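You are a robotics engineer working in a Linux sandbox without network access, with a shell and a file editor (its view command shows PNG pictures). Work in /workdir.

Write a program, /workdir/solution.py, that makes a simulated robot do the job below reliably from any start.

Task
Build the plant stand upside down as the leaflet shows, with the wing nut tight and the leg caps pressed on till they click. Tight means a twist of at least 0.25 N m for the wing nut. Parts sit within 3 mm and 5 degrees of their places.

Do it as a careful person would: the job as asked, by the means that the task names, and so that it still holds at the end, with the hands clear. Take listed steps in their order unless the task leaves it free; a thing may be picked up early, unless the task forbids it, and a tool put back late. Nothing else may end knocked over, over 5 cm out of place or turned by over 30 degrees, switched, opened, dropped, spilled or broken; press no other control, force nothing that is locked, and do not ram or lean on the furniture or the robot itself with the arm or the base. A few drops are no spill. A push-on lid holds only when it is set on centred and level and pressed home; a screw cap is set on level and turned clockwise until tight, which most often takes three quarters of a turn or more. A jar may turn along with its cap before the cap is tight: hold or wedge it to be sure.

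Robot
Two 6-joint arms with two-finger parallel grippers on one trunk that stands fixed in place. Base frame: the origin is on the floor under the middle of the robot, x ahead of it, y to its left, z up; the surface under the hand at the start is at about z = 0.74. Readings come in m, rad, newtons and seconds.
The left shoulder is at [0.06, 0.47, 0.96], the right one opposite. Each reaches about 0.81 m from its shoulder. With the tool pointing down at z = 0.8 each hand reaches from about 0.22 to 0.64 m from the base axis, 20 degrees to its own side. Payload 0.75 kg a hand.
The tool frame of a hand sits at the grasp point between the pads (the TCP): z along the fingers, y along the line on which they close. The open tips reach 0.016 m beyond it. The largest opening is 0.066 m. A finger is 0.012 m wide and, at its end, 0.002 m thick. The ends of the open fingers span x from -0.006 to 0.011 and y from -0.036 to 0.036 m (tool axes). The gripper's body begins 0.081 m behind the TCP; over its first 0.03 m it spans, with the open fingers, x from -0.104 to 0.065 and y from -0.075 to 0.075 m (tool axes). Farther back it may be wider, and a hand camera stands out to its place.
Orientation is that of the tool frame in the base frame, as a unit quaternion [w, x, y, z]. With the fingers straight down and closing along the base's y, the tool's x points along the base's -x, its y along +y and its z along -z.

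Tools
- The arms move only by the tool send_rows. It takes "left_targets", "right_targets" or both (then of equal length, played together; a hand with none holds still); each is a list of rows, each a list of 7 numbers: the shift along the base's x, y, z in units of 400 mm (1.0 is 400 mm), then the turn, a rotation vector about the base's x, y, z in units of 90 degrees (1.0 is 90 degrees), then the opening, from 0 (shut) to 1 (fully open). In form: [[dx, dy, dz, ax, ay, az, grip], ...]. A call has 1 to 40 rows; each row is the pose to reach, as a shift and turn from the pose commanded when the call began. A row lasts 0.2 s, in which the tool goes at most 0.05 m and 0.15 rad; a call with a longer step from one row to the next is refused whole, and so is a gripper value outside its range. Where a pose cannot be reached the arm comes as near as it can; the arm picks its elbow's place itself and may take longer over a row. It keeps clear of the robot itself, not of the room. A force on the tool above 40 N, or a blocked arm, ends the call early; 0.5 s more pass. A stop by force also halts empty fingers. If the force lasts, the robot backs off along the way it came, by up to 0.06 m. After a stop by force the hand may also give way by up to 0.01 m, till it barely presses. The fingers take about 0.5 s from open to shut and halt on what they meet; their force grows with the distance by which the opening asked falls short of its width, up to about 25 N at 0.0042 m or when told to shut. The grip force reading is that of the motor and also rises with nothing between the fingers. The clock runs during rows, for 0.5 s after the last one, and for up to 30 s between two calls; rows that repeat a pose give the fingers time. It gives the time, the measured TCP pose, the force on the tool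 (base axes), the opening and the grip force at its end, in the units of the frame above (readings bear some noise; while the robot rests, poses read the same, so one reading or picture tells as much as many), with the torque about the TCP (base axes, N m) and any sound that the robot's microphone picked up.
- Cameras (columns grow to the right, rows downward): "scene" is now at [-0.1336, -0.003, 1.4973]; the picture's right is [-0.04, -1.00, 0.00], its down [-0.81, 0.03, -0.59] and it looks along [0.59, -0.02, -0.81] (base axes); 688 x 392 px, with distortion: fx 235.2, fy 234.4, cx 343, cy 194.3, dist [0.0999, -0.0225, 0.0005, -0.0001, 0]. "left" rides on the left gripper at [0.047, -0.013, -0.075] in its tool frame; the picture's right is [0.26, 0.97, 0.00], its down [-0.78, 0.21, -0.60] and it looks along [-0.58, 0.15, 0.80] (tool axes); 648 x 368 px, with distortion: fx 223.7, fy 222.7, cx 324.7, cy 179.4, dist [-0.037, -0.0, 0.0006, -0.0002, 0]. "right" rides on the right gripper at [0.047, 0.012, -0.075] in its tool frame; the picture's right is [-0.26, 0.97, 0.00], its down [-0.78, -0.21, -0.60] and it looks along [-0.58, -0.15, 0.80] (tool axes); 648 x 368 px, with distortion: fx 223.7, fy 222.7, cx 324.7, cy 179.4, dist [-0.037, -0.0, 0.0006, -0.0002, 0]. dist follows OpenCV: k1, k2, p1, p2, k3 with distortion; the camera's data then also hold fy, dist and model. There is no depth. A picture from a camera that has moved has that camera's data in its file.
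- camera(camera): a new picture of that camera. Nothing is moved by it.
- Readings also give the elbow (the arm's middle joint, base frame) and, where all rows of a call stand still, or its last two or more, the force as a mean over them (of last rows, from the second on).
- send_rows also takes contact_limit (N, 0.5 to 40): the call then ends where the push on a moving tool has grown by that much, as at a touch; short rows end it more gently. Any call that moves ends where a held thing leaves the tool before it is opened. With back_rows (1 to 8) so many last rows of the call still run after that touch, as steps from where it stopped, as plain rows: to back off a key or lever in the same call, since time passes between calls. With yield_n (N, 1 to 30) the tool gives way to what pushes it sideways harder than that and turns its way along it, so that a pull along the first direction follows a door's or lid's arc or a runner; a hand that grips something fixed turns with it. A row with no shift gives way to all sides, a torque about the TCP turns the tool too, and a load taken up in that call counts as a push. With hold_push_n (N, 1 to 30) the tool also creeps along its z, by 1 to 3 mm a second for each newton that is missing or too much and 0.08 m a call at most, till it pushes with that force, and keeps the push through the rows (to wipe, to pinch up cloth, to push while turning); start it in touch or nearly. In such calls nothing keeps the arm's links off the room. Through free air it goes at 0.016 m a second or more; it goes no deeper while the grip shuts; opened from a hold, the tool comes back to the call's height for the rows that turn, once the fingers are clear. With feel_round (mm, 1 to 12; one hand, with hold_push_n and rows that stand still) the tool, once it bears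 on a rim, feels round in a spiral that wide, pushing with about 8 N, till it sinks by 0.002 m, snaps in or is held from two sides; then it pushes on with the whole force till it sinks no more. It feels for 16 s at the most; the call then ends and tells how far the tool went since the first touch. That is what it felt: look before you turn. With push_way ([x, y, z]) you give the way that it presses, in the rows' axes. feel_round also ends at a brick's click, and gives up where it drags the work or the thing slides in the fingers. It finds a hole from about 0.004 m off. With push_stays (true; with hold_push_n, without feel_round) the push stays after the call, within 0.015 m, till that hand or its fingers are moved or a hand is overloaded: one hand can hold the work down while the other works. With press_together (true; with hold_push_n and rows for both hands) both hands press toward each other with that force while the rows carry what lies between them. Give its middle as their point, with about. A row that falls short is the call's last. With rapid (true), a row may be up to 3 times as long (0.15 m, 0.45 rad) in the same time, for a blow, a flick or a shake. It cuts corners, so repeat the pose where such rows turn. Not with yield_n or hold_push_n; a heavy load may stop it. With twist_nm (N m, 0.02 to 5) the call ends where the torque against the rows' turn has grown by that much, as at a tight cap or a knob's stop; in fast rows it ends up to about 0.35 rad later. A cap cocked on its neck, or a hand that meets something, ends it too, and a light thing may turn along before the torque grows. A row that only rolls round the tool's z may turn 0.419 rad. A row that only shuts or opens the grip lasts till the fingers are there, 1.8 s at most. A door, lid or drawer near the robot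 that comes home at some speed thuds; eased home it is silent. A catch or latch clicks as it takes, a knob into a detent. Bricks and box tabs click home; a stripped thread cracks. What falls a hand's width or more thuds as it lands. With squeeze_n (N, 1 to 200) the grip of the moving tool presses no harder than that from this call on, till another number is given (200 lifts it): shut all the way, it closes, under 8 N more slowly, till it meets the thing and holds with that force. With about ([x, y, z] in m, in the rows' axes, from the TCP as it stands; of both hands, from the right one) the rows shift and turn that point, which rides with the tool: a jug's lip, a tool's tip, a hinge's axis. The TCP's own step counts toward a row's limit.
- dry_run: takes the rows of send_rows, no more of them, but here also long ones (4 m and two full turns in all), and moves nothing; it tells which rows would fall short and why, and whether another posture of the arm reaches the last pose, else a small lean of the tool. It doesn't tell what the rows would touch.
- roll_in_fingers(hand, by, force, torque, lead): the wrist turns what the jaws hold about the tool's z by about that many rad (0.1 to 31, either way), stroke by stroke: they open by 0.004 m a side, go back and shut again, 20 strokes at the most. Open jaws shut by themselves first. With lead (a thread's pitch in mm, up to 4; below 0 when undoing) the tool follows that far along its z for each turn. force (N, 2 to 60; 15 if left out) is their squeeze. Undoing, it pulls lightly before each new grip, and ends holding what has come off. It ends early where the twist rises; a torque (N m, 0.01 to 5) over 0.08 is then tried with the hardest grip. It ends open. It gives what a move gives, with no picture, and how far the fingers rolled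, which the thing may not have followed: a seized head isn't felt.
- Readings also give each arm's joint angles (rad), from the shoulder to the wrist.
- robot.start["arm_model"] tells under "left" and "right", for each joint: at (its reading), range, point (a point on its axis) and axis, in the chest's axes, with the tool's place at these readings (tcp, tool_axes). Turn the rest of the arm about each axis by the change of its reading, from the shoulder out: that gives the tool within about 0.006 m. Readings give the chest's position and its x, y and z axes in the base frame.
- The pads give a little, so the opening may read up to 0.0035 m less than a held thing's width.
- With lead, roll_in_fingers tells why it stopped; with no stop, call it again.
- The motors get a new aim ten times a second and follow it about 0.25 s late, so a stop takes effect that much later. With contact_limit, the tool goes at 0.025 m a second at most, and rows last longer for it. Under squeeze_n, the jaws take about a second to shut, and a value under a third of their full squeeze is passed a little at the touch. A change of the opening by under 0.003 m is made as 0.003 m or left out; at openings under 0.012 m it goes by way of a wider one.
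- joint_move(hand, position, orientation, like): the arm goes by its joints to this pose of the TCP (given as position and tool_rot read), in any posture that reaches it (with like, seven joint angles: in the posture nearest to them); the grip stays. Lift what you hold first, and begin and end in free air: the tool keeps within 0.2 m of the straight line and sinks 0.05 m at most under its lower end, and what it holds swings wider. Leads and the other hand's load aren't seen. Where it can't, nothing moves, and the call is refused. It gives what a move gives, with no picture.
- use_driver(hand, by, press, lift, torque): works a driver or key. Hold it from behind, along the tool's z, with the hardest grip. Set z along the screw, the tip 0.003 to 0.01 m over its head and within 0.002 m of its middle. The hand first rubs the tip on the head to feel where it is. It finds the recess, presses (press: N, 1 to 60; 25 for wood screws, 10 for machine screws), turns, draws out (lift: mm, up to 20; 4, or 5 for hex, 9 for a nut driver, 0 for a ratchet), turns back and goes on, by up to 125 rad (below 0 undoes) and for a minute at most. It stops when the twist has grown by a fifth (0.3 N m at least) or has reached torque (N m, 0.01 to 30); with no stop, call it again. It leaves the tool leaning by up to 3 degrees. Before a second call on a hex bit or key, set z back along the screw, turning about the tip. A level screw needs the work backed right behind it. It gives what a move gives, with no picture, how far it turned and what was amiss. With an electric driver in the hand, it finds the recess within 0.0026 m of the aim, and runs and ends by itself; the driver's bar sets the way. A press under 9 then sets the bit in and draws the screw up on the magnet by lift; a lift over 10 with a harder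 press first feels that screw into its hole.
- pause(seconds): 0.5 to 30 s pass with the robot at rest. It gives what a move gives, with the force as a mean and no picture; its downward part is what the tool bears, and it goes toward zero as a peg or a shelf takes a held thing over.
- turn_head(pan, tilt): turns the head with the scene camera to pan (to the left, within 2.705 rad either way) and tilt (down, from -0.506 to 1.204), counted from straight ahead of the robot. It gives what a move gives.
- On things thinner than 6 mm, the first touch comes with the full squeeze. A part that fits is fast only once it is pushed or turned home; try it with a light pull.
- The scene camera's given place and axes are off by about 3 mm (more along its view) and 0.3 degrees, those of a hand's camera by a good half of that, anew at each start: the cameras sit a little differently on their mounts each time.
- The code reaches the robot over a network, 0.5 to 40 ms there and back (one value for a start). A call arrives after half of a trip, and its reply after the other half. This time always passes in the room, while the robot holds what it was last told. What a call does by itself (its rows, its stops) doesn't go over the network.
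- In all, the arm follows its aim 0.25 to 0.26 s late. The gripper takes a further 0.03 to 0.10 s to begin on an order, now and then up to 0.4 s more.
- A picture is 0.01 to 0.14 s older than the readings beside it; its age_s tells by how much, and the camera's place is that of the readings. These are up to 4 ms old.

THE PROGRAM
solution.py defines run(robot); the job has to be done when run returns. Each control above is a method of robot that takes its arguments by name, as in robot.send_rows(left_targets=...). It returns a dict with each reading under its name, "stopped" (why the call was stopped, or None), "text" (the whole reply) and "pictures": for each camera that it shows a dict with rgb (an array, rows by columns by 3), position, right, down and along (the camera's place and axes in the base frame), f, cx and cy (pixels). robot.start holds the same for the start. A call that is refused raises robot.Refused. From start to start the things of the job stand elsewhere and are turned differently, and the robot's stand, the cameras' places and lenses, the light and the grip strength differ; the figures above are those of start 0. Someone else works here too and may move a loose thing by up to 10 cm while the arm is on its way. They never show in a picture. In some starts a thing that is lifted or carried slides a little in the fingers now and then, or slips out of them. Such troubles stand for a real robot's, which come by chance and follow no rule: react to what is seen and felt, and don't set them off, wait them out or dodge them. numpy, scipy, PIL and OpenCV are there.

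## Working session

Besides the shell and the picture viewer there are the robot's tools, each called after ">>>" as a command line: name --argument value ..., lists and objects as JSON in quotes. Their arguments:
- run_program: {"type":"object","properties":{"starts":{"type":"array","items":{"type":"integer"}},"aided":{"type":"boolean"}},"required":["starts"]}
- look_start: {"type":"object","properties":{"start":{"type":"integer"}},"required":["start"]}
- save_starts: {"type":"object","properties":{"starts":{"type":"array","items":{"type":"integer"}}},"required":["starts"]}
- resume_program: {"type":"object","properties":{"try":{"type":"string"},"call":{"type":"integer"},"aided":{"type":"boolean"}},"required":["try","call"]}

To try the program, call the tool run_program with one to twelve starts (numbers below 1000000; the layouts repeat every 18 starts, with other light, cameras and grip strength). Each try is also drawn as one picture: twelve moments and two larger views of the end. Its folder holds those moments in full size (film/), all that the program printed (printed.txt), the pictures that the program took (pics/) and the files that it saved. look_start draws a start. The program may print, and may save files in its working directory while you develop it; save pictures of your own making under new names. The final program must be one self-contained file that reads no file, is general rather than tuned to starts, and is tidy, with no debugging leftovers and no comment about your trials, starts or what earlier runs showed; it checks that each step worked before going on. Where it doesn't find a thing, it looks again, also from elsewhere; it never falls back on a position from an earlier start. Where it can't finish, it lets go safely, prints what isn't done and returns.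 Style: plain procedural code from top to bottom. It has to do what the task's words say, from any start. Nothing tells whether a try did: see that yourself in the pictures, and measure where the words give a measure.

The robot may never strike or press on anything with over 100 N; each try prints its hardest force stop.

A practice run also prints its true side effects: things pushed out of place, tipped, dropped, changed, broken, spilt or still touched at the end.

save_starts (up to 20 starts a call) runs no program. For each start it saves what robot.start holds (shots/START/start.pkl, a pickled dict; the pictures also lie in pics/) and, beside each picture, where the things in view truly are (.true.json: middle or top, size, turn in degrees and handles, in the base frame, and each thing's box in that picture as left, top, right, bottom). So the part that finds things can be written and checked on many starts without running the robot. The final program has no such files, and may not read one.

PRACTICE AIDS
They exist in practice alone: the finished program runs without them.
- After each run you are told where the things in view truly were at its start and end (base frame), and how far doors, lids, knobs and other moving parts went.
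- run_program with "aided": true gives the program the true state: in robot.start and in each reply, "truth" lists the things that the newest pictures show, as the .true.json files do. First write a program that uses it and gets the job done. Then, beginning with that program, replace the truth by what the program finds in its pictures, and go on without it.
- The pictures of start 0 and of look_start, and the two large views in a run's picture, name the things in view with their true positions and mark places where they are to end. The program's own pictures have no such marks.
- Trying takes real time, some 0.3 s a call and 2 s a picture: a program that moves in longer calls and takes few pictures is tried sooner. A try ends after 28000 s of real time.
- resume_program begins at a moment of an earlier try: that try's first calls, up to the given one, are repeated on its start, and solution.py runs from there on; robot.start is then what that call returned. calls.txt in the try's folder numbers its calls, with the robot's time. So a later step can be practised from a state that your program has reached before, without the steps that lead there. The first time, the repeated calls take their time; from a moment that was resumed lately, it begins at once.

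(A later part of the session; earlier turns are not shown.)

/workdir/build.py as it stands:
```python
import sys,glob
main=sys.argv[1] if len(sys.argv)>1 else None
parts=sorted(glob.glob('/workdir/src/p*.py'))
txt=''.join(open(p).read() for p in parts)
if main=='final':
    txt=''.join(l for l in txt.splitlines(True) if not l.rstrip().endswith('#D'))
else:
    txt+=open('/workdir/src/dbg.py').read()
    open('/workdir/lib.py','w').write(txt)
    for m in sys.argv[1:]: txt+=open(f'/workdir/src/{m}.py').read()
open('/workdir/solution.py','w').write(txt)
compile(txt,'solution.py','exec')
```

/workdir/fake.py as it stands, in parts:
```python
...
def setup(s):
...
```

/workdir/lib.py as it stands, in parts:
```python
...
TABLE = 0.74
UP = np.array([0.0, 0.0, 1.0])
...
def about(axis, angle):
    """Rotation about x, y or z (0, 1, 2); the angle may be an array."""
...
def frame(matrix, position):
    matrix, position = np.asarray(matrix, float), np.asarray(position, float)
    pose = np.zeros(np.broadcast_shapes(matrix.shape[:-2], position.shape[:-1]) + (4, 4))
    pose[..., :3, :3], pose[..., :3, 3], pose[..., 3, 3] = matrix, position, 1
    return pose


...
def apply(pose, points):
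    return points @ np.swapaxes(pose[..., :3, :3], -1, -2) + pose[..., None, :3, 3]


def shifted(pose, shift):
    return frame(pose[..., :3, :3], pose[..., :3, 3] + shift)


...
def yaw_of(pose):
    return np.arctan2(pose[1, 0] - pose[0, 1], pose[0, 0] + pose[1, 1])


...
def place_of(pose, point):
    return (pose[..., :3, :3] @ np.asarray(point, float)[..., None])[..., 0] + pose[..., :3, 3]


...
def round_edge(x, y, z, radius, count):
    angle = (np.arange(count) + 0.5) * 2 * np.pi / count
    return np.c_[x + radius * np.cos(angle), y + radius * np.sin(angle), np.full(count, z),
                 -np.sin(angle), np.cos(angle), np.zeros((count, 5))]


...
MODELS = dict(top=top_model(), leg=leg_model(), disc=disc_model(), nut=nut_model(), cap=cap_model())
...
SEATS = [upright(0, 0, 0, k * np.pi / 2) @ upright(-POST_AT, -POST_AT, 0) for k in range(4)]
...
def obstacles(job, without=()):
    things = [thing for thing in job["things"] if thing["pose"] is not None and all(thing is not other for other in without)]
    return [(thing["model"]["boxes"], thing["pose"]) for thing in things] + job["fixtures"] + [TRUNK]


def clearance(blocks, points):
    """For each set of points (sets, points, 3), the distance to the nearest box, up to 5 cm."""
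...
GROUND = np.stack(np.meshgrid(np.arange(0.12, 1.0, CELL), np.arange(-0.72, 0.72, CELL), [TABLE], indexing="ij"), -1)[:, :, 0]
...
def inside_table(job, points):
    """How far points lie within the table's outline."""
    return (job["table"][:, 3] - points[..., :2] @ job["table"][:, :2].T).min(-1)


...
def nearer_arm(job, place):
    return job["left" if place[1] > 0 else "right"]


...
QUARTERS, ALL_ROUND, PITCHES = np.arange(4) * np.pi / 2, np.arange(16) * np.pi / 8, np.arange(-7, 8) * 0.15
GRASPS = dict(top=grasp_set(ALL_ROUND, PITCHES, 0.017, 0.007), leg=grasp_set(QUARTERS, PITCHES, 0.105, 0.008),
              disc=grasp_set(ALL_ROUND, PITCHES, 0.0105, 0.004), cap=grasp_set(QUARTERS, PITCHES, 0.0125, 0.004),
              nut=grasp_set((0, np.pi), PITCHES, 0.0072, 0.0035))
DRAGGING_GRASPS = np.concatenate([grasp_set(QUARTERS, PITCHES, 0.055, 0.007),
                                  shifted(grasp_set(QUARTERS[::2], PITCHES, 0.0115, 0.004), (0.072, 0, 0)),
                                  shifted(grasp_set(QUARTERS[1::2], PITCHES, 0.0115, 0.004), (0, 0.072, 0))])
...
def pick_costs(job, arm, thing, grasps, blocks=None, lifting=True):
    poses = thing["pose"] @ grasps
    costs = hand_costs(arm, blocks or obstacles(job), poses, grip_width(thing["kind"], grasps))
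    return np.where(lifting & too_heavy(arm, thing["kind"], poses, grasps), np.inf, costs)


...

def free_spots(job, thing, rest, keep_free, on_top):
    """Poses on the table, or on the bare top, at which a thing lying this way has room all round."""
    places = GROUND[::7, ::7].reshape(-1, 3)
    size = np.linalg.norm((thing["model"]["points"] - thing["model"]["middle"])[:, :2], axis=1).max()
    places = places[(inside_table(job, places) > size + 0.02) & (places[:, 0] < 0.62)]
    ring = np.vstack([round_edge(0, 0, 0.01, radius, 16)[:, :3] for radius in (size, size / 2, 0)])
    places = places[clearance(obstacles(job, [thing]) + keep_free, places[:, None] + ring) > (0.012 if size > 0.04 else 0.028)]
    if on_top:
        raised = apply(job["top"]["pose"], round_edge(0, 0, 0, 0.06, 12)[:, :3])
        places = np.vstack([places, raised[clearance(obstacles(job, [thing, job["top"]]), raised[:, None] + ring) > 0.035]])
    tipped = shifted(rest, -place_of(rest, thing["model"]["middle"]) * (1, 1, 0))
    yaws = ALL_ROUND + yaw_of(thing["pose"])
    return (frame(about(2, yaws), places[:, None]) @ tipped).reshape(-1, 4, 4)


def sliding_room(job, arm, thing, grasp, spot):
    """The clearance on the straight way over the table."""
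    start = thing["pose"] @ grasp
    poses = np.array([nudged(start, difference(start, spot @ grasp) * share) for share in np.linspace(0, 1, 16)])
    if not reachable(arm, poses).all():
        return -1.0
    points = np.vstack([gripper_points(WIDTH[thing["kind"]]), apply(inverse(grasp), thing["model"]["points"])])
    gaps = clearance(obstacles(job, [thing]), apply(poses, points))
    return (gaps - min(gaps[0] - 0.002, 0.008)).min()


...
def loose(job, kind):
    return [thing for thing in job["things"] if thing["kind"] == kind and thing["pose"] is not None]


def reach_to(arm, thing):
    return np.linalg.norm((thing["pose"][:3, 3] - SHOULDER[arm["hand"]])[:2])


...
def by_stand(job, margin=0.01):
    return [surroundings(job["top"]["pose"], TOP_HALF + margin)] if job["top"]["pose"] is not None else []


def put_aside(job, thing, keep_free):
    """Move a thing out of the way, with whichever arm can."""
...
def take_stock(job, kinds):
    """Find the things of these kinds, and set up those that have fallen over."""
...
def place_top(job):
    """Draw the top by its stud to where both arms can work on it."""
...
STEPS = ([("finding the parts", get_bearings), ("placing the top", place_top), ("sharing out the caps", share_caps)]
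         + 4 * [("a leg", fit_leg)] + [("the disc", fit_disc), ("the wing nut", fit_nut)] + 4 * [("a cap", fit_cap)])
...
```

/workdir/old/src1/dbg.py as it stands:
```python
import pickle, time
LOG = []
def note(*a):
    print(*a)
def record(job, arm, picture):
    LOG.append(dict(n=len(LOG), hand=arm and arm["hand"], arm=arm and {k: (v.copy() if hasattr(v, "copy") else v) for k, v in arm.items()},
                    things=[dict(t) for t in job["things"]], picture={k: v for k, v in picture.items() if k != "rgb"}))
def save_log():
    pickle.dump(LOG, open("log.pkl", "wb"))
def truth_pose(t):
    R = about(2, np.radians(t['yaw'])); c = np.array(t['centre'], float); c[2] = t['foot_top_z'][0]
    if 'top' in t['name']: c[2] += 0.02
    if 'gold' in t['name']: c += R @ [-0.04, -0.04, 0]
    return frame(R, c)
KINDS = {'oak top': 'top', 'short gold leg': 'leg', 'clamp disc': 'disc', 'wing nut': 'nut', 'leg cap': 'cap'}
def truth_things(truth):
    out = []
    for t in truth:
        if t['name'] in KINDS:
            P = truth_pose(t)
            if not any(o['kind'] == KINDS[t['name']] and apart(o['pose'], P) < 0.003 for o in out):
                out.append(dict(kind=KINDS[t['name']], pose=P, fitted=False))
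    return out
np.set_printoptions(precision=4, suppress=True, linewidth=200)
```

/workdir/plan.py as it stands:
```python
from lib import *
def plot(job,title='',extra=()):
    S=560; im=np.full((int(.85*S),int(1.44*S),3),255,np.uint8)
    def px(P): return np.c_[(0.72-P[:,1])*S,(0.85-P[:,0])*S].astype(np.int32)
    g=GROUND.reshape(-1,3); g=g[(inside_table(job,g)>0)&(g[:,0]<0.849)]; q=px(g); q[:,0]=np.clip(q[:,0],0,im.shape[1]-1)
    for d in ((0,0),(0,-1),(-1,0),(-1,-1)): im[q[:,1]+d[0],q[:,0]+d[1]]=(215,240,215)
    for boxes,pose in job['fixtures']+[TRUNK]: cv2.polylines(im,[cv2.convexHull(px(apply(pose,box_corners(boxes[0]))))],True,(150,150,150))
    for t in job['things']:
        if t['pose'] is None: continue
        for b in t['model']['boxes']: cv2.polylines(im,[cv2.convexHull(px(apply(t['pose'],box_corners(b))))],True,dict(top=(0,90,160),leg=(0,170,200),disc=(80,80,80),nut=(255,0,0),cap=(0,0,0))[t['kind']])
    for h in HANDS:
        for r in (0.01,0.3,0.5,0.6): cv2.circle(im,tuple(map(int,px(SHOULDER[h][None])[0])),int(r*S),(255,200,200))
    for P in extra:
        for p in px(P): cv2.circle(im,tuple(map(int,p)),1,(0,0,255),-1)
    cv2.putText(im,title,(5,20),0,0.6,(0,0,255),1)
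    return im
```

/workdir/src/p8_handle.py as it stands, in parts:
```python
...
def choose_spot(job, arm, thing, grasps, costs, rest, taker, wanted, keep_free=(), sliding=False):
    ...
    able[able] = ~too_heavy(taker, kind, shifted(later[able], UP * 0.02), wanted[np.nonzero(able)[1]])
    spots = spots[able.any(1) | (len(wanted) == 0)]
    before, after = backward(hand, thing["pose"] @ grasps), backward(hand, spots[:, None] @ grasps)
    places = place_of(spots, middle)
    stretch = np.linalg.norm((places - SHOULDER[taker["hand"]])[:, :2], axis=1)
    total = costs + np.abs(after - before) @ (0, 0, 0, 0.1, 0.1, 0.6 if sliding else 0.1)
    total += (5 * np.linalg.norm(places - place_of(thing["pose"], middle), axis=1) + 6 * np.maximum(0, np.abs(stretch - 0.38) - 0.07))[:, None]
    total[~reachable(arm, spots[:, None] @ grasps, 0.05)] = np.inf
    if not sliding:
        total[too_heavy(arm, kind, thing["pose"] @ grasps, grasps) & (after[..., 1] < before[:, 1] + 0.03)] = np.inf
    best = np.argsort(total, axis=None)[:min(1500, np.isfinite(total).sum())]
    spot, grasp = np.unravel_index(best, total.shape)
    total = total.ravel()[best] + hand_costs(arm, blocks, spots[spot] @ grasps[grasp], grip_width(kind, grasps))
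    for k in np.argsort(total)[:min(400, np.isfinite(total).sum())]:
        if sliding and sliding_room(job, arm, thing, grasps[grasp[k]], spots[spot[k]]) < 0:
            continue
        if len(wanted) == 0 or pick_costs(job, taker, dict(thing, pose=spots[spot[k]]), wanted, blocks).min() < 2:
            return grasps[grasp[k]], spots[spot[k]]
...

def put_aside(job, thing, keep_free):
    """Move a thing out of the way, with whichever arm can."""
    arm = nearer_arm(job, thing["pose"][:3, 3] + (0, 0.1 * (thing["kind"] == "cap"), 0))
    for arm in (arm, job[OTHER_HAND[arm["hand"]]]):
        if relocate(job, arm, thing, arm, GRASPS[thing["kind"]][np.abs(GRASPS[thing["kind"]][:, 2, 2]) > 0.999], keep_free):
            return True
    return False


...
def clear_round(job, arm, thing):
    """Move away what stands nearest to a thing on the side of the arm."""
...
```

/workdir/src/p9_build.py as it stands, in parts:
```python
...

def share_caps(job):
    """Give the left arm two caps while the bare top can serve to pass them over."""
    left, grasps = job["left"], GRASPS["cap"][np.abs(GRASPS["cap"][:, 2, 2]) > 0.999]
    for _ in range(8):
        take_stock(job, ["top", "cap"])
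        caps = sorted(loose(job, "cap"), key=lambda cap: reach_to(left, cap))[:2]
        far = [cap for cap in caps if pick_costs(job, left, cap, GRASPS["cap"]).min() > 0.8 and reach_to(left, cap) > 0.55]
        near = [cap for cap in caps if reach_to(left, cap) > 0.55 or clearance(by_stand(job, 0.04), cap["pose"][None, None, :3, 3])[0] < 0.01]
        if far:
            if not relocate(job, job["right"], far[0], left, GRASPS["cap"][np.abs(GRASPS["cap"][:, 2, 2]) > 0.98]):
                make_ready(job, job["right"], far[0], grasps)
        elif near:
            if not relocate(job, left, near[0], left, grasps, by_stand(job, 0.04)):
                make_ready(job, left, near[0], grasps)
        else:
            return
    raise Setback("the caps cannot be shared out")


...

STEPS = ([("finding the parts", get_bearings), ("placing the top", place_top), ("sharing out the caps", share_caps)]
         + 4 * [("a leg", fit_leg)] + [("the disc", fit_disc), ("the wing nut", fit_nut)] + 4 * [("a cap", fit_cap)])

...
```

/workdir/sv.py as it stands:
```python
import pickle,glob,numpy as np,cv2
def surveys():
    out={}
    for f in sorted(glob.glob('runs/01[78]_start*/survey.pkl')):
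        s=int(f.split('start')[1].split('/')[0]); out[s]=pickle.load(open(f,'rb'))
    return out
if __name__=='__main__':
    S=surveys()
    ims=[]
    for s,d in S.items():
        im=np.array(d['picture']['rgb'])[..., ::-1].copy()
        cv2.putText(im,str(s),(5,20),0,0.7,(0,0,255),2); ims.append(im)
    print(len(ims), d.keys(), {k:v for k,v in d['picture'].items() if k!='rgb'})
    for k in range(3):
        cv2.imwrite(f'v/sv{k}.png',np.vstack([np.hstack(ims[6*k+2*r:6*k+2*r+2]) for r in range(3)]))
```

```bash
cd /workdir && python - <<'E'
import re
p='src/p9_build.py'; s=open(p).read()
s=s.replace('''def share_caps(job):''','''def gather_legs(job):
    """While the top is still bare, draw in the legs that the growing stand would put out of reach."""
    take_stock(job, ["top", "leg"])
    stand = [(MODELS["leg"]["boxes"], job["top"]["pose"] @ seat) for seat in SEATS]
    for leg in loose(job, "leg"):
        arm = nearer_arm(job, leg["pose"][:3, 3])
        if clearance(by_stand(job, 0.12), leg["pose"][None, None, :3, 3])[0] < 0:
            if np.isinf(pick_costs(job, arm, leg, GRASPS["leg"], obstacles(job) + stand)).all():
                put_aside(job, leg, by_stand(job, 0.04))


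def share_caps(job):''')
s=s.replace('''("placing the top", place_top), ("sharing out the caps", share_caps)]
         + 4 *''','''("placing the top", place_top), ("gathering the legs", gather_legs),
          ("sharing out the caps", share_caps)]
         + 4 *''')
open(p,'w').write(s)
E
python build.py xrun && (python fake.py 19 20 21 22 23 24 25 26 27 > v/f1.txt 2>&1 & python fake.py 18 28 29 30 31 32 33 34 35 > v/f2.txt 2>&1; wait); grep -h -E "^#|FAILED|^time|Error" v/f1.txt v/f2.txt | paste -sd' ' | sed 's/# /\n# /g'; sed -n 1,22p v/f1.txt
```

```text
# 19 FAILED a leg the leg cannot be reached ['<module>', 'fit_leg', 'bring', 'fetch', 'make_ready', 'clear_round'] time 6 calls 98 
# 20 time 7 calls 222 
# 21 time 15 calls 228 
# 22 time 14 calls 228 
# 23 time 10 calls 216 
# 24 time 8 calls 185 
# 25 time 8 calls 205 
# 26 time 10 calls 206 
# 27 time 9 calls 217 
# 18 time 20 calls 218 
# 28 time 15 calls 237 
# 29 time 17 calls 198 
# 30 time 10 calls 216 
# 31 time 8 calls 204 
# 32 time 9 calls 213 
# 33 time 20 calls 231 
# 34 time 9 calls 195 
# 35 time 14 calls 236
# 19
site [0.38 0.01] 3 0.56 now inf ['leg']
 relocate left leg to [0.349 0.338 0.74 ]
site [0.38 0.01] 3 0.56 now inf []
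 relocate right cap to [0.323 0.029 0.76 ]
 relocate right cap to [ 0.361 -0.047  0.76 ]
 relocate left cap to [0.316 0.232 0.74 ]
 relocate left cap to [0.484 0.4   0.74 ]
 bring left leg cost 1.91 torque 8.7 r 0.557
 relocate left nut to [0.344 0.316 0.74 ]
 relocate left disc to [0.54  0.344 0.74 ]
FAILED a leg the leg cannot be reached ['<module>', 'fit_leg', 'bring', 'fetch', 'make_ready', 'clear_round']
time 6 calls 98
# 20
site [0.43 0.03] 2 0.624 now inf ['leg']
 relocate left leg to [0.479 0.501 0.74 ]
site [0.43 0.03] 2 0.624 now inf []
 drag left leg to [0.509 0.248 0.74 ]
 relocate right cap to [0.373 0.011 0.76 ]
 relocate right cap to [0.411 0.087 0.76 ]
 relocate left cap to [0.372 0.232 0.74 ]
 relocate left cap to [0.4   0.288 0.74 ]
```

```bash
cd /workdir && cat > t18.py <<'E'
from fake import *
job,nut=setup(19)
place_top(job)
stand = [(MODELS["leg"]["boxes"], job["top"]["pose"] @ seat) for seat in SEATS]
for leg in loose(job,'leg'):
    arm = nearer_arm(job, leg["pose"][:3, 3])
    print(leg['pose'][:3,3],arm['hand'],reach_to(arm,leg),clearance(by_stand(job, 0.12), leg["pose"][None, None, :3, 3]), pick_costs(job, arm, leg, GRASPS["leg"], obstacles(job) + stand).min(), pick_costs(job, arm, leg, GRASPS["leg"]).min(),pick_costs(job, arm, leg, GRASPS["leg"],lifting=False).min(),pick_costs(job, arm, leg, DRAGGING_GRASPS,lifting=False).min())
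leg=[l for l in loose(job,'leg') if abs(l['pose'][1,3]-0.1)<0.06][0]
arm=job['left']
for ex in ([],stand[:1],stand[1:2],stand[2:3],stand[3:]):
    c=pick_costs(job, arm, leg, GRASPS["leg"],obstacles(job)+ex,lifting=False); c2=pick_costs(job, arm, leg, DRAGGING_GRASPS,obstacles(job)+ex,lifting=False)
    print(np.isfinite(c).sum(),np.isfinite(c2).sum())
print(put_aside(job, leg, by_stand(job, 0.04)))
E
python t18.py
```

```text
site [0.38 0.01] 3 0.56 now inf ['leg']
 relocate left leg to [0.349 0.338 0.74 ]
site [0.38 0.01] 3 0.56 now inf []
[0.3495 0.3378 0.74  ] left 0.31822893722648976 [0.05] 0.2516313465698083 0.2516313465698083 0.2516313465698083 0.2516313465698083
[ 0.3732 -0.3482  0.74  ] right 0.3360674236504288 [0.05] 0.2748446340881775 0.2748446340881775 0.2748446340881775 0.2748446340881775
[ 0.4606 -0.5545  0.74  ] right 0.40940117327229 [0.05] 0.2522043981103486 0.2522043981103486 0.2522043981103486 0.2522043981103486
[0.5315 0.096  0.74  ] left 0.6018033132034708 [-0.08] inf inf 0.3483838716875634 0.3484490989134051
4 5
2 0
4 5
4 5
4 5
False
```

```bash
cd /workdir && python - <<'E'
p='src/p8_handle.py'; s=open(p).read()
s=s.replace('''    if not sliding:
        total[too_heavy''','''    if sliding:
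        start = place_of(thing["pose"], middle)
        gaps = clearance(blocks, np.linspace(start, places, 12, axis=1) * (1, 1, 0) + UP * (TABLE + 0.005))
        total[gaps < gaps.max(initial=0) - 0.004] = np.inf
    else:
        total[too_heavy''')
open(p,'w').write(s)
E
python build.py xrun && python t18.py | tail -3
```

```text
4 5
4 5
False
```

```bash
cd /workdir && cat >> t18.py <<'E'
import lib
orig=lib.sliding_room; R=[]
def sr(job,arm,thing,grasp,spot):
    r=orig(job,arm,thing,grasp,spot); R.append((r,*spot[:2,3],yaw_of(spot))); return r
lib.sliding_room=sr
put_aside(job, leg, by_stand(job, 0.04))
R=np.array(R); print(len(R)); print(R[np.argsort(-R[:,0])][:10] if len(R) else '')
cv2.imwrite('v/a.png',plot(job,''))
print(yaw_of(leg['pose']))
E
python t18.py | tail -13
```

```text
False
39
[[-0.009   0.5582  0.4341 -1.5184]
 [-0.009   0.5582  0.4621 -1.5184]
 [-0.009   0.5452  0.3973 -0.733 ]
 [-0.009   0.55    0.3781 -0.3403]
 [-0.009   0.5582  0.4341 -1.5184]
 [-0.009   0.55    0.4061 -0.3403]
 [-0.009   0.5452  0.3973 -0.733 ]
 [-0.009   0.5452  0.3973 -0.733 ]
 [-0.009   0.5582  0.4341 -1.5184]
 [-0.009   0.5582  0.4341 -1.5184]]
-0.7330382858376184
```

View /workdir/v/a.png

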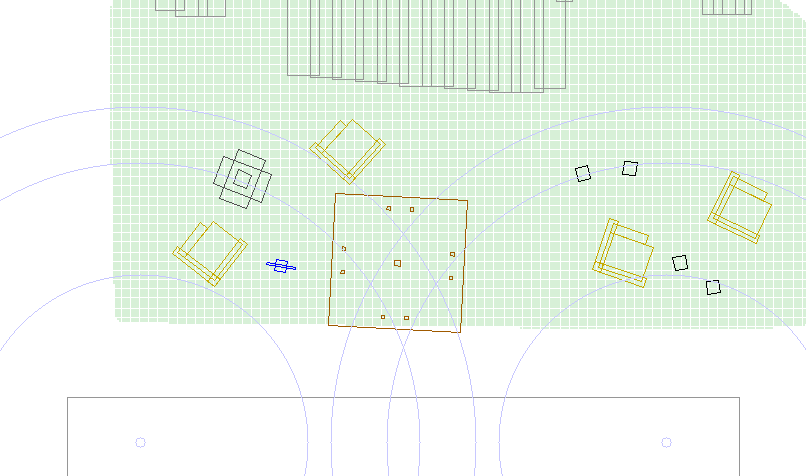

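```bash
cd /workdir && python - <<'E'
p='src/p8_handle.py'; s=open(p).read()
old=s[s.index('def free_spots'):s.index('def sliding_room')]
new='''def free_spots(job, thing, rest, keep_free, on_top):
    """Poses on the table, or on the bare top, at which a thing lying this way has room all round."""
    places, blocks = GROUND[::7, ::7].reshape(-1, 3), obstacles(job, [thing]) + keep_free
    size = np.linalg.norm((thing["model"]["points"] - thing["model"]["middle"])[:, :2], axis=1).max()
    places = places[(inside_table(job, places) > size + 0.02) & (places[:, 0] < 0.62)]
    ring = np.vstack([round_edge(0, 0, 0.01, min(radius, 0.05), 16)[:, :3] for radius in (size, size / 2, 0)])
    places = places[clearance(blocks, places[:, None] + ring) > (0.012 if size > 0.04 else 0.028)]
    if on_top:
        raised = apply(job["top"]["pose"], round_edge(0, 0, 0, 0.06, 12)[:, :3])
        places = np.vstack([places, raised[clearance(obstacles(job, [thing, job["top"]]), raised[:, None] + ring) > 0.035]])
    tipped = shifted(rest, -place_of(rest, thing["model"]["middle"]) * (1, 1, 0))
    spots = (frame(about(2, ALL_ROUND + yaw_of(thing["pose"])), places[:, None]) @ tipped).reshape(-1, 4, 4)
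    return spots[clearance(blocks, apply(spots, thing["model"]["points"])) > 0.014] if thing["kind"] == "leg" else spots


'''
s=s.replace(old,new)
open(p,'w').write(s)
E
python build.py xrun && python -c "
from lib import *
for k in MODELS: m=MODELS[k]; print(k,m['points'].shape,np.linalg.norm((m['points']-m['middle'])[:,:2],axis=1).max())"
(python fake.py 19 20 21 22 23 24 25 26 27 > v/f1.txt 2>&1 & python fake.py 18 28 29 30 31 32 33 34 35 > v/f2.txt 2>&1; wait); grep -h -E "^#|FAILED|^time|Error" v/f1.txt v/f2.txt | paste -sd' ' | sed 's/# /\n# /g'; sed -n 1,22p v/f1.txt
```

```text
top (414, 3) 0.1668772003600252
leg (156, 3) 0.0681175454637056
disc (114, 3) 0.05283937925449162
nut (24, 3) 0.025578311124857322
cap (26, 3) 0.01626345596729059

# 19 FAILED a leg the leg cannot be reached ['<module>', 'fit_leg', 'bring', 'fetch', 'make_ready', 'clear_round'] time 8 calls 98 
# 20 time 9 calls 224 
# 21 time 15 calls 228 
# 22 time 9 calls 210 
# 23 time 10 calls 216 
# 24 time 8 calls 185 
# 25 time 8 calls 205 
# 26 time 10 calls 206 
# 27 time 8 calls 217 
# 18 time 23 calls 218 
# 28 time 14 calls 236 
# 29 time 16 calls 198 
# 30 time 10 calls 215 
# 31 time 8 calls 204 
# 32 time 8 calls 213 
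# 33 time 19 calls 231 
# 34 time 9 calls 195 
# 35 time 10 calls 235
# 19
site [0.38 0.01] 3 0.56 now inf ['leg']
 relocate left leg to [0.349 0.31  0.74 ]
site [0.38 0.01] 3 0.56 now inf []
 relocate right cap to [0.323 0.029 0.76 ]
 relocate right cap to [ 0.361 -0.047  0.76 ]
 relocate left cap to [0.316 0.232 0.74 ]
 relocate left cap to [0.484 0.372 0.74 ]
 bring left leg cost 1.91 torque 8.7 r 0.557
 relocate left nut to [0.344 0.316 0.74 ]
 relocate left disc to [0.568 0.344 0.74 ]
FAILED a leg the leg cannot be reached ['<module>', 'fit_leg', 'bring', 'fetch', 'make_ready', 'clear_round']
time 8 calls 98
# 20
site [0.43 0.03] 2 0.624 now inf ['leg']
 relocate left leg to [0.423 0.221 0.74 ]
site [0.43 0.03] 2 0.624 now inf []
 drag left leg to [0.524 0.291 0.74 ]
 relocate right cap to [0.373 0.011 0.76 ]
 relocate right cap to [0.411 0.087 0.76 ]
 relocate left cap to [0.372 0.344 0.74 ]
 relocate left cap to [0.372 0.428 0.74 ]
```

```bash
cd /workdir && cat > t18.py <<'E'
from fake import *
import lib
job,nut=setup(19)
try:
    for n,s in STEPS[1:]: s(job)
except Setback as e: print(e)
leg=[l for l in loose(job,'leg') if abs(l['pose'][1,3]-0.1)<0.06][0]
arm=job['left']
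c=pick_costs(job, arm, leg, DRAGGING_GRASPS,lifting=False); print(np.flatnonzero(np.isfinite(c)),c[np.isfinite(c)], len(c))
sp=free_spots(job,leg,np.eye(4),by_stand(job),False); p=place_of(sp,leg['model']['middle']); k=(p[:,1]>0)&(p[:,1]<0.3); print(np.unique(p[k,:2].round(3),axis=0))
cv2.imwrite('v/a.png',plot(job,''))
E
python t18.py | tail -13
```

```text
 [0.54  0.232]
 [0.568 0.176]
 [0.568 0.204]
 [0.568 0.232]
 [0.596 0.008]
 [0.596 0.036]
 [0.596 0.064]
 [0.596 0.092]
 [0.596 0.12 ]
 [0.596 0.148]
 [0.596 0.176]
 [0.596 0.204]
 [0.596 0.232]]
```

```bash
cd /workdir && python t18.py | sed -n 11,22p; python - <<'E'
from fake import *
job,nut=setup(19)
place_top(job)
leg=[l for l in loose(job,'leg') if abs(l['pose'][1,3]-0.1)<0.06][0]
arm=job['left']
c=pick_costs(job, arm, leg, DRAGGING_GRASPS,lifting=False); print(np.flatnonzero(np.isfinite(c)),c[np.isfinite(c)], len(c))
E
```

```text
the leg cannot be reached
[] [] 120
[[0.4   0.204]
 [0.4   0.232]
 [0.428 0.204]
 [0.428 0.232]
 [0.428 0.26 ]
 [0.428 0.288]
 [0.456 0.204]
 [0.456 0.232]
 [0.456 0.26 ]
 [0.456 0.288]
site [0.38 0.01] 3 0.56 now inf ['leg']
 relocate left leg to [0.349 0.31  0.74 ]
site [0.38 0.01] 3 0.56 now inf []
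[14 32 36 40 44] [1.2219 0.3484 0.4542 0.5606 0.6692] 120
```

```bash
cd /workdir && python - <<'E'
p='src/p9_build.py'; s=open(p).read()
old=s[s.index('def gather_legs'):s.index('def share_caps')]
new='''def gather_legs(job):
    """While the top is still bare, draw in the legs that the growing stand would put out of reach."""
    for _ in range(6):
        take_stock(job, ["top", "leg"])
        blocks = obstacles(job) + [(MODELS["leg"]["boxes"], job["top"]["pose"] @ seat) for seat in SEATS]
        legs = [(nearer_arm(job, leg["pose"][:3, 3]), leg) for leg in loose(job, "leg") if is_by_stand(job, leg, 0.12)]
        legs = [(arm, leg) for arm, leg in legs if np.isinf(pick_costs(job, arm, leg, GRASPS["leg"], blocks)).all()]
        if not legs:
            return
        if not put_aside(job, legs[0][1], by_stand(job)):
            clear_round(job, *legs[0])


'''
s=s.replace(old,new)
s=s.replace('''clearance(by_stand(job, 0.04), cap["pose"][None, None, :3, 3])[0] < 0.01]''','''is_by_stand(job, cap, 0.05)]''')
open(p,'w').write(s)
p='src/p8_handle.py'; s=open(p).read()
s=s.replace('''def put_aside(''','''def is_by_stand(job, thing, margin):
    return clearance(by_stand(job, margin), thing["pose"][None, None, :3, 3])[0] < 0


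def put_aside(''')
open(p,'w').write(s)
E
python build.py xrun; (python fake.py 19 20 21 22 23 24 25 26 27 > v/f1.txt 2>&1 & python fake.py 18 28 29 30 31 32 33 34 35 > v/f2.txt 2>&1; wait); grep -h -E "^#|FAILED|^time|Error" v/f1.txt v/f2.txt | paste -sd' ' | sed 's/# /\n# /g'; sed -n 1,22p v/f1.txt
```

```text
# 19 time 12 calls 248 
# 20 time 8 calls 224 
# 21 time 14 calls 228 
# 22 time 16 calls 212 
# 23 time 10 calls 216 
# 24 time 7 calls 185 
# 25 time 8 calls 205 
# 26 time 9 calls 206 
# 27 time 8 calls 217 
# 18 time 18 calls 218 
# 28 time 13 calls 236 
# 29 time 16 calls 198 
# 30 time 9 calls 215 
# 31 time 8 calls 204 
# 32 time 8 calls 213 
# 33 time 19 calls 231 
# 34 time 8 calls 195 
# 35 time 9 calls 235
# 19
site [0.38 0.01] 3 0.56 now inf ['leg']
 relocate left leg to [0.349 0.31  0.74 ]
site [0.38 0.01] 3 0.56 now inf []
 relocate left nut to [0.484 0.4   0.74 ]
 relocate left disc to [0.568 0.344 0.74 ]
 drag left leg to [0.502 0.238 0.74 ]
 relocate right cap to [0.323 0.029 0.76 ]
 relocate right cap to [ 0.361 -0.047  0.76 ]
 relocate left cap to [0.316 0.232 0.74 ]
 relocate left cap to [0.372 0.428 0.74 ]
 bring left leg cost 1.91 torque 8.7 r 0.557
 bring left leg cost 0.77 torque 6.7 r 0.426
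 bring right leg cost 1.84 torque 8.7 r 0.56
 bring right leg cost 0.67 torque 7.1 r 0.448
 bring left disc cost 0.4 torque 5.9 r 0.563
 bring left nut cost 0.69 torque 5.6 r 0.56
 bring left cap cost 0.06 torque 5.6 r 0.562
 bring left cap cost 0.06 torque 3.9 r 0.427
 bring right cap cost 0.07 torque 5.5 r 0.561
 bring right cap cost 0.05 torque 4.2 r 0.448
time 12 calls 248
```

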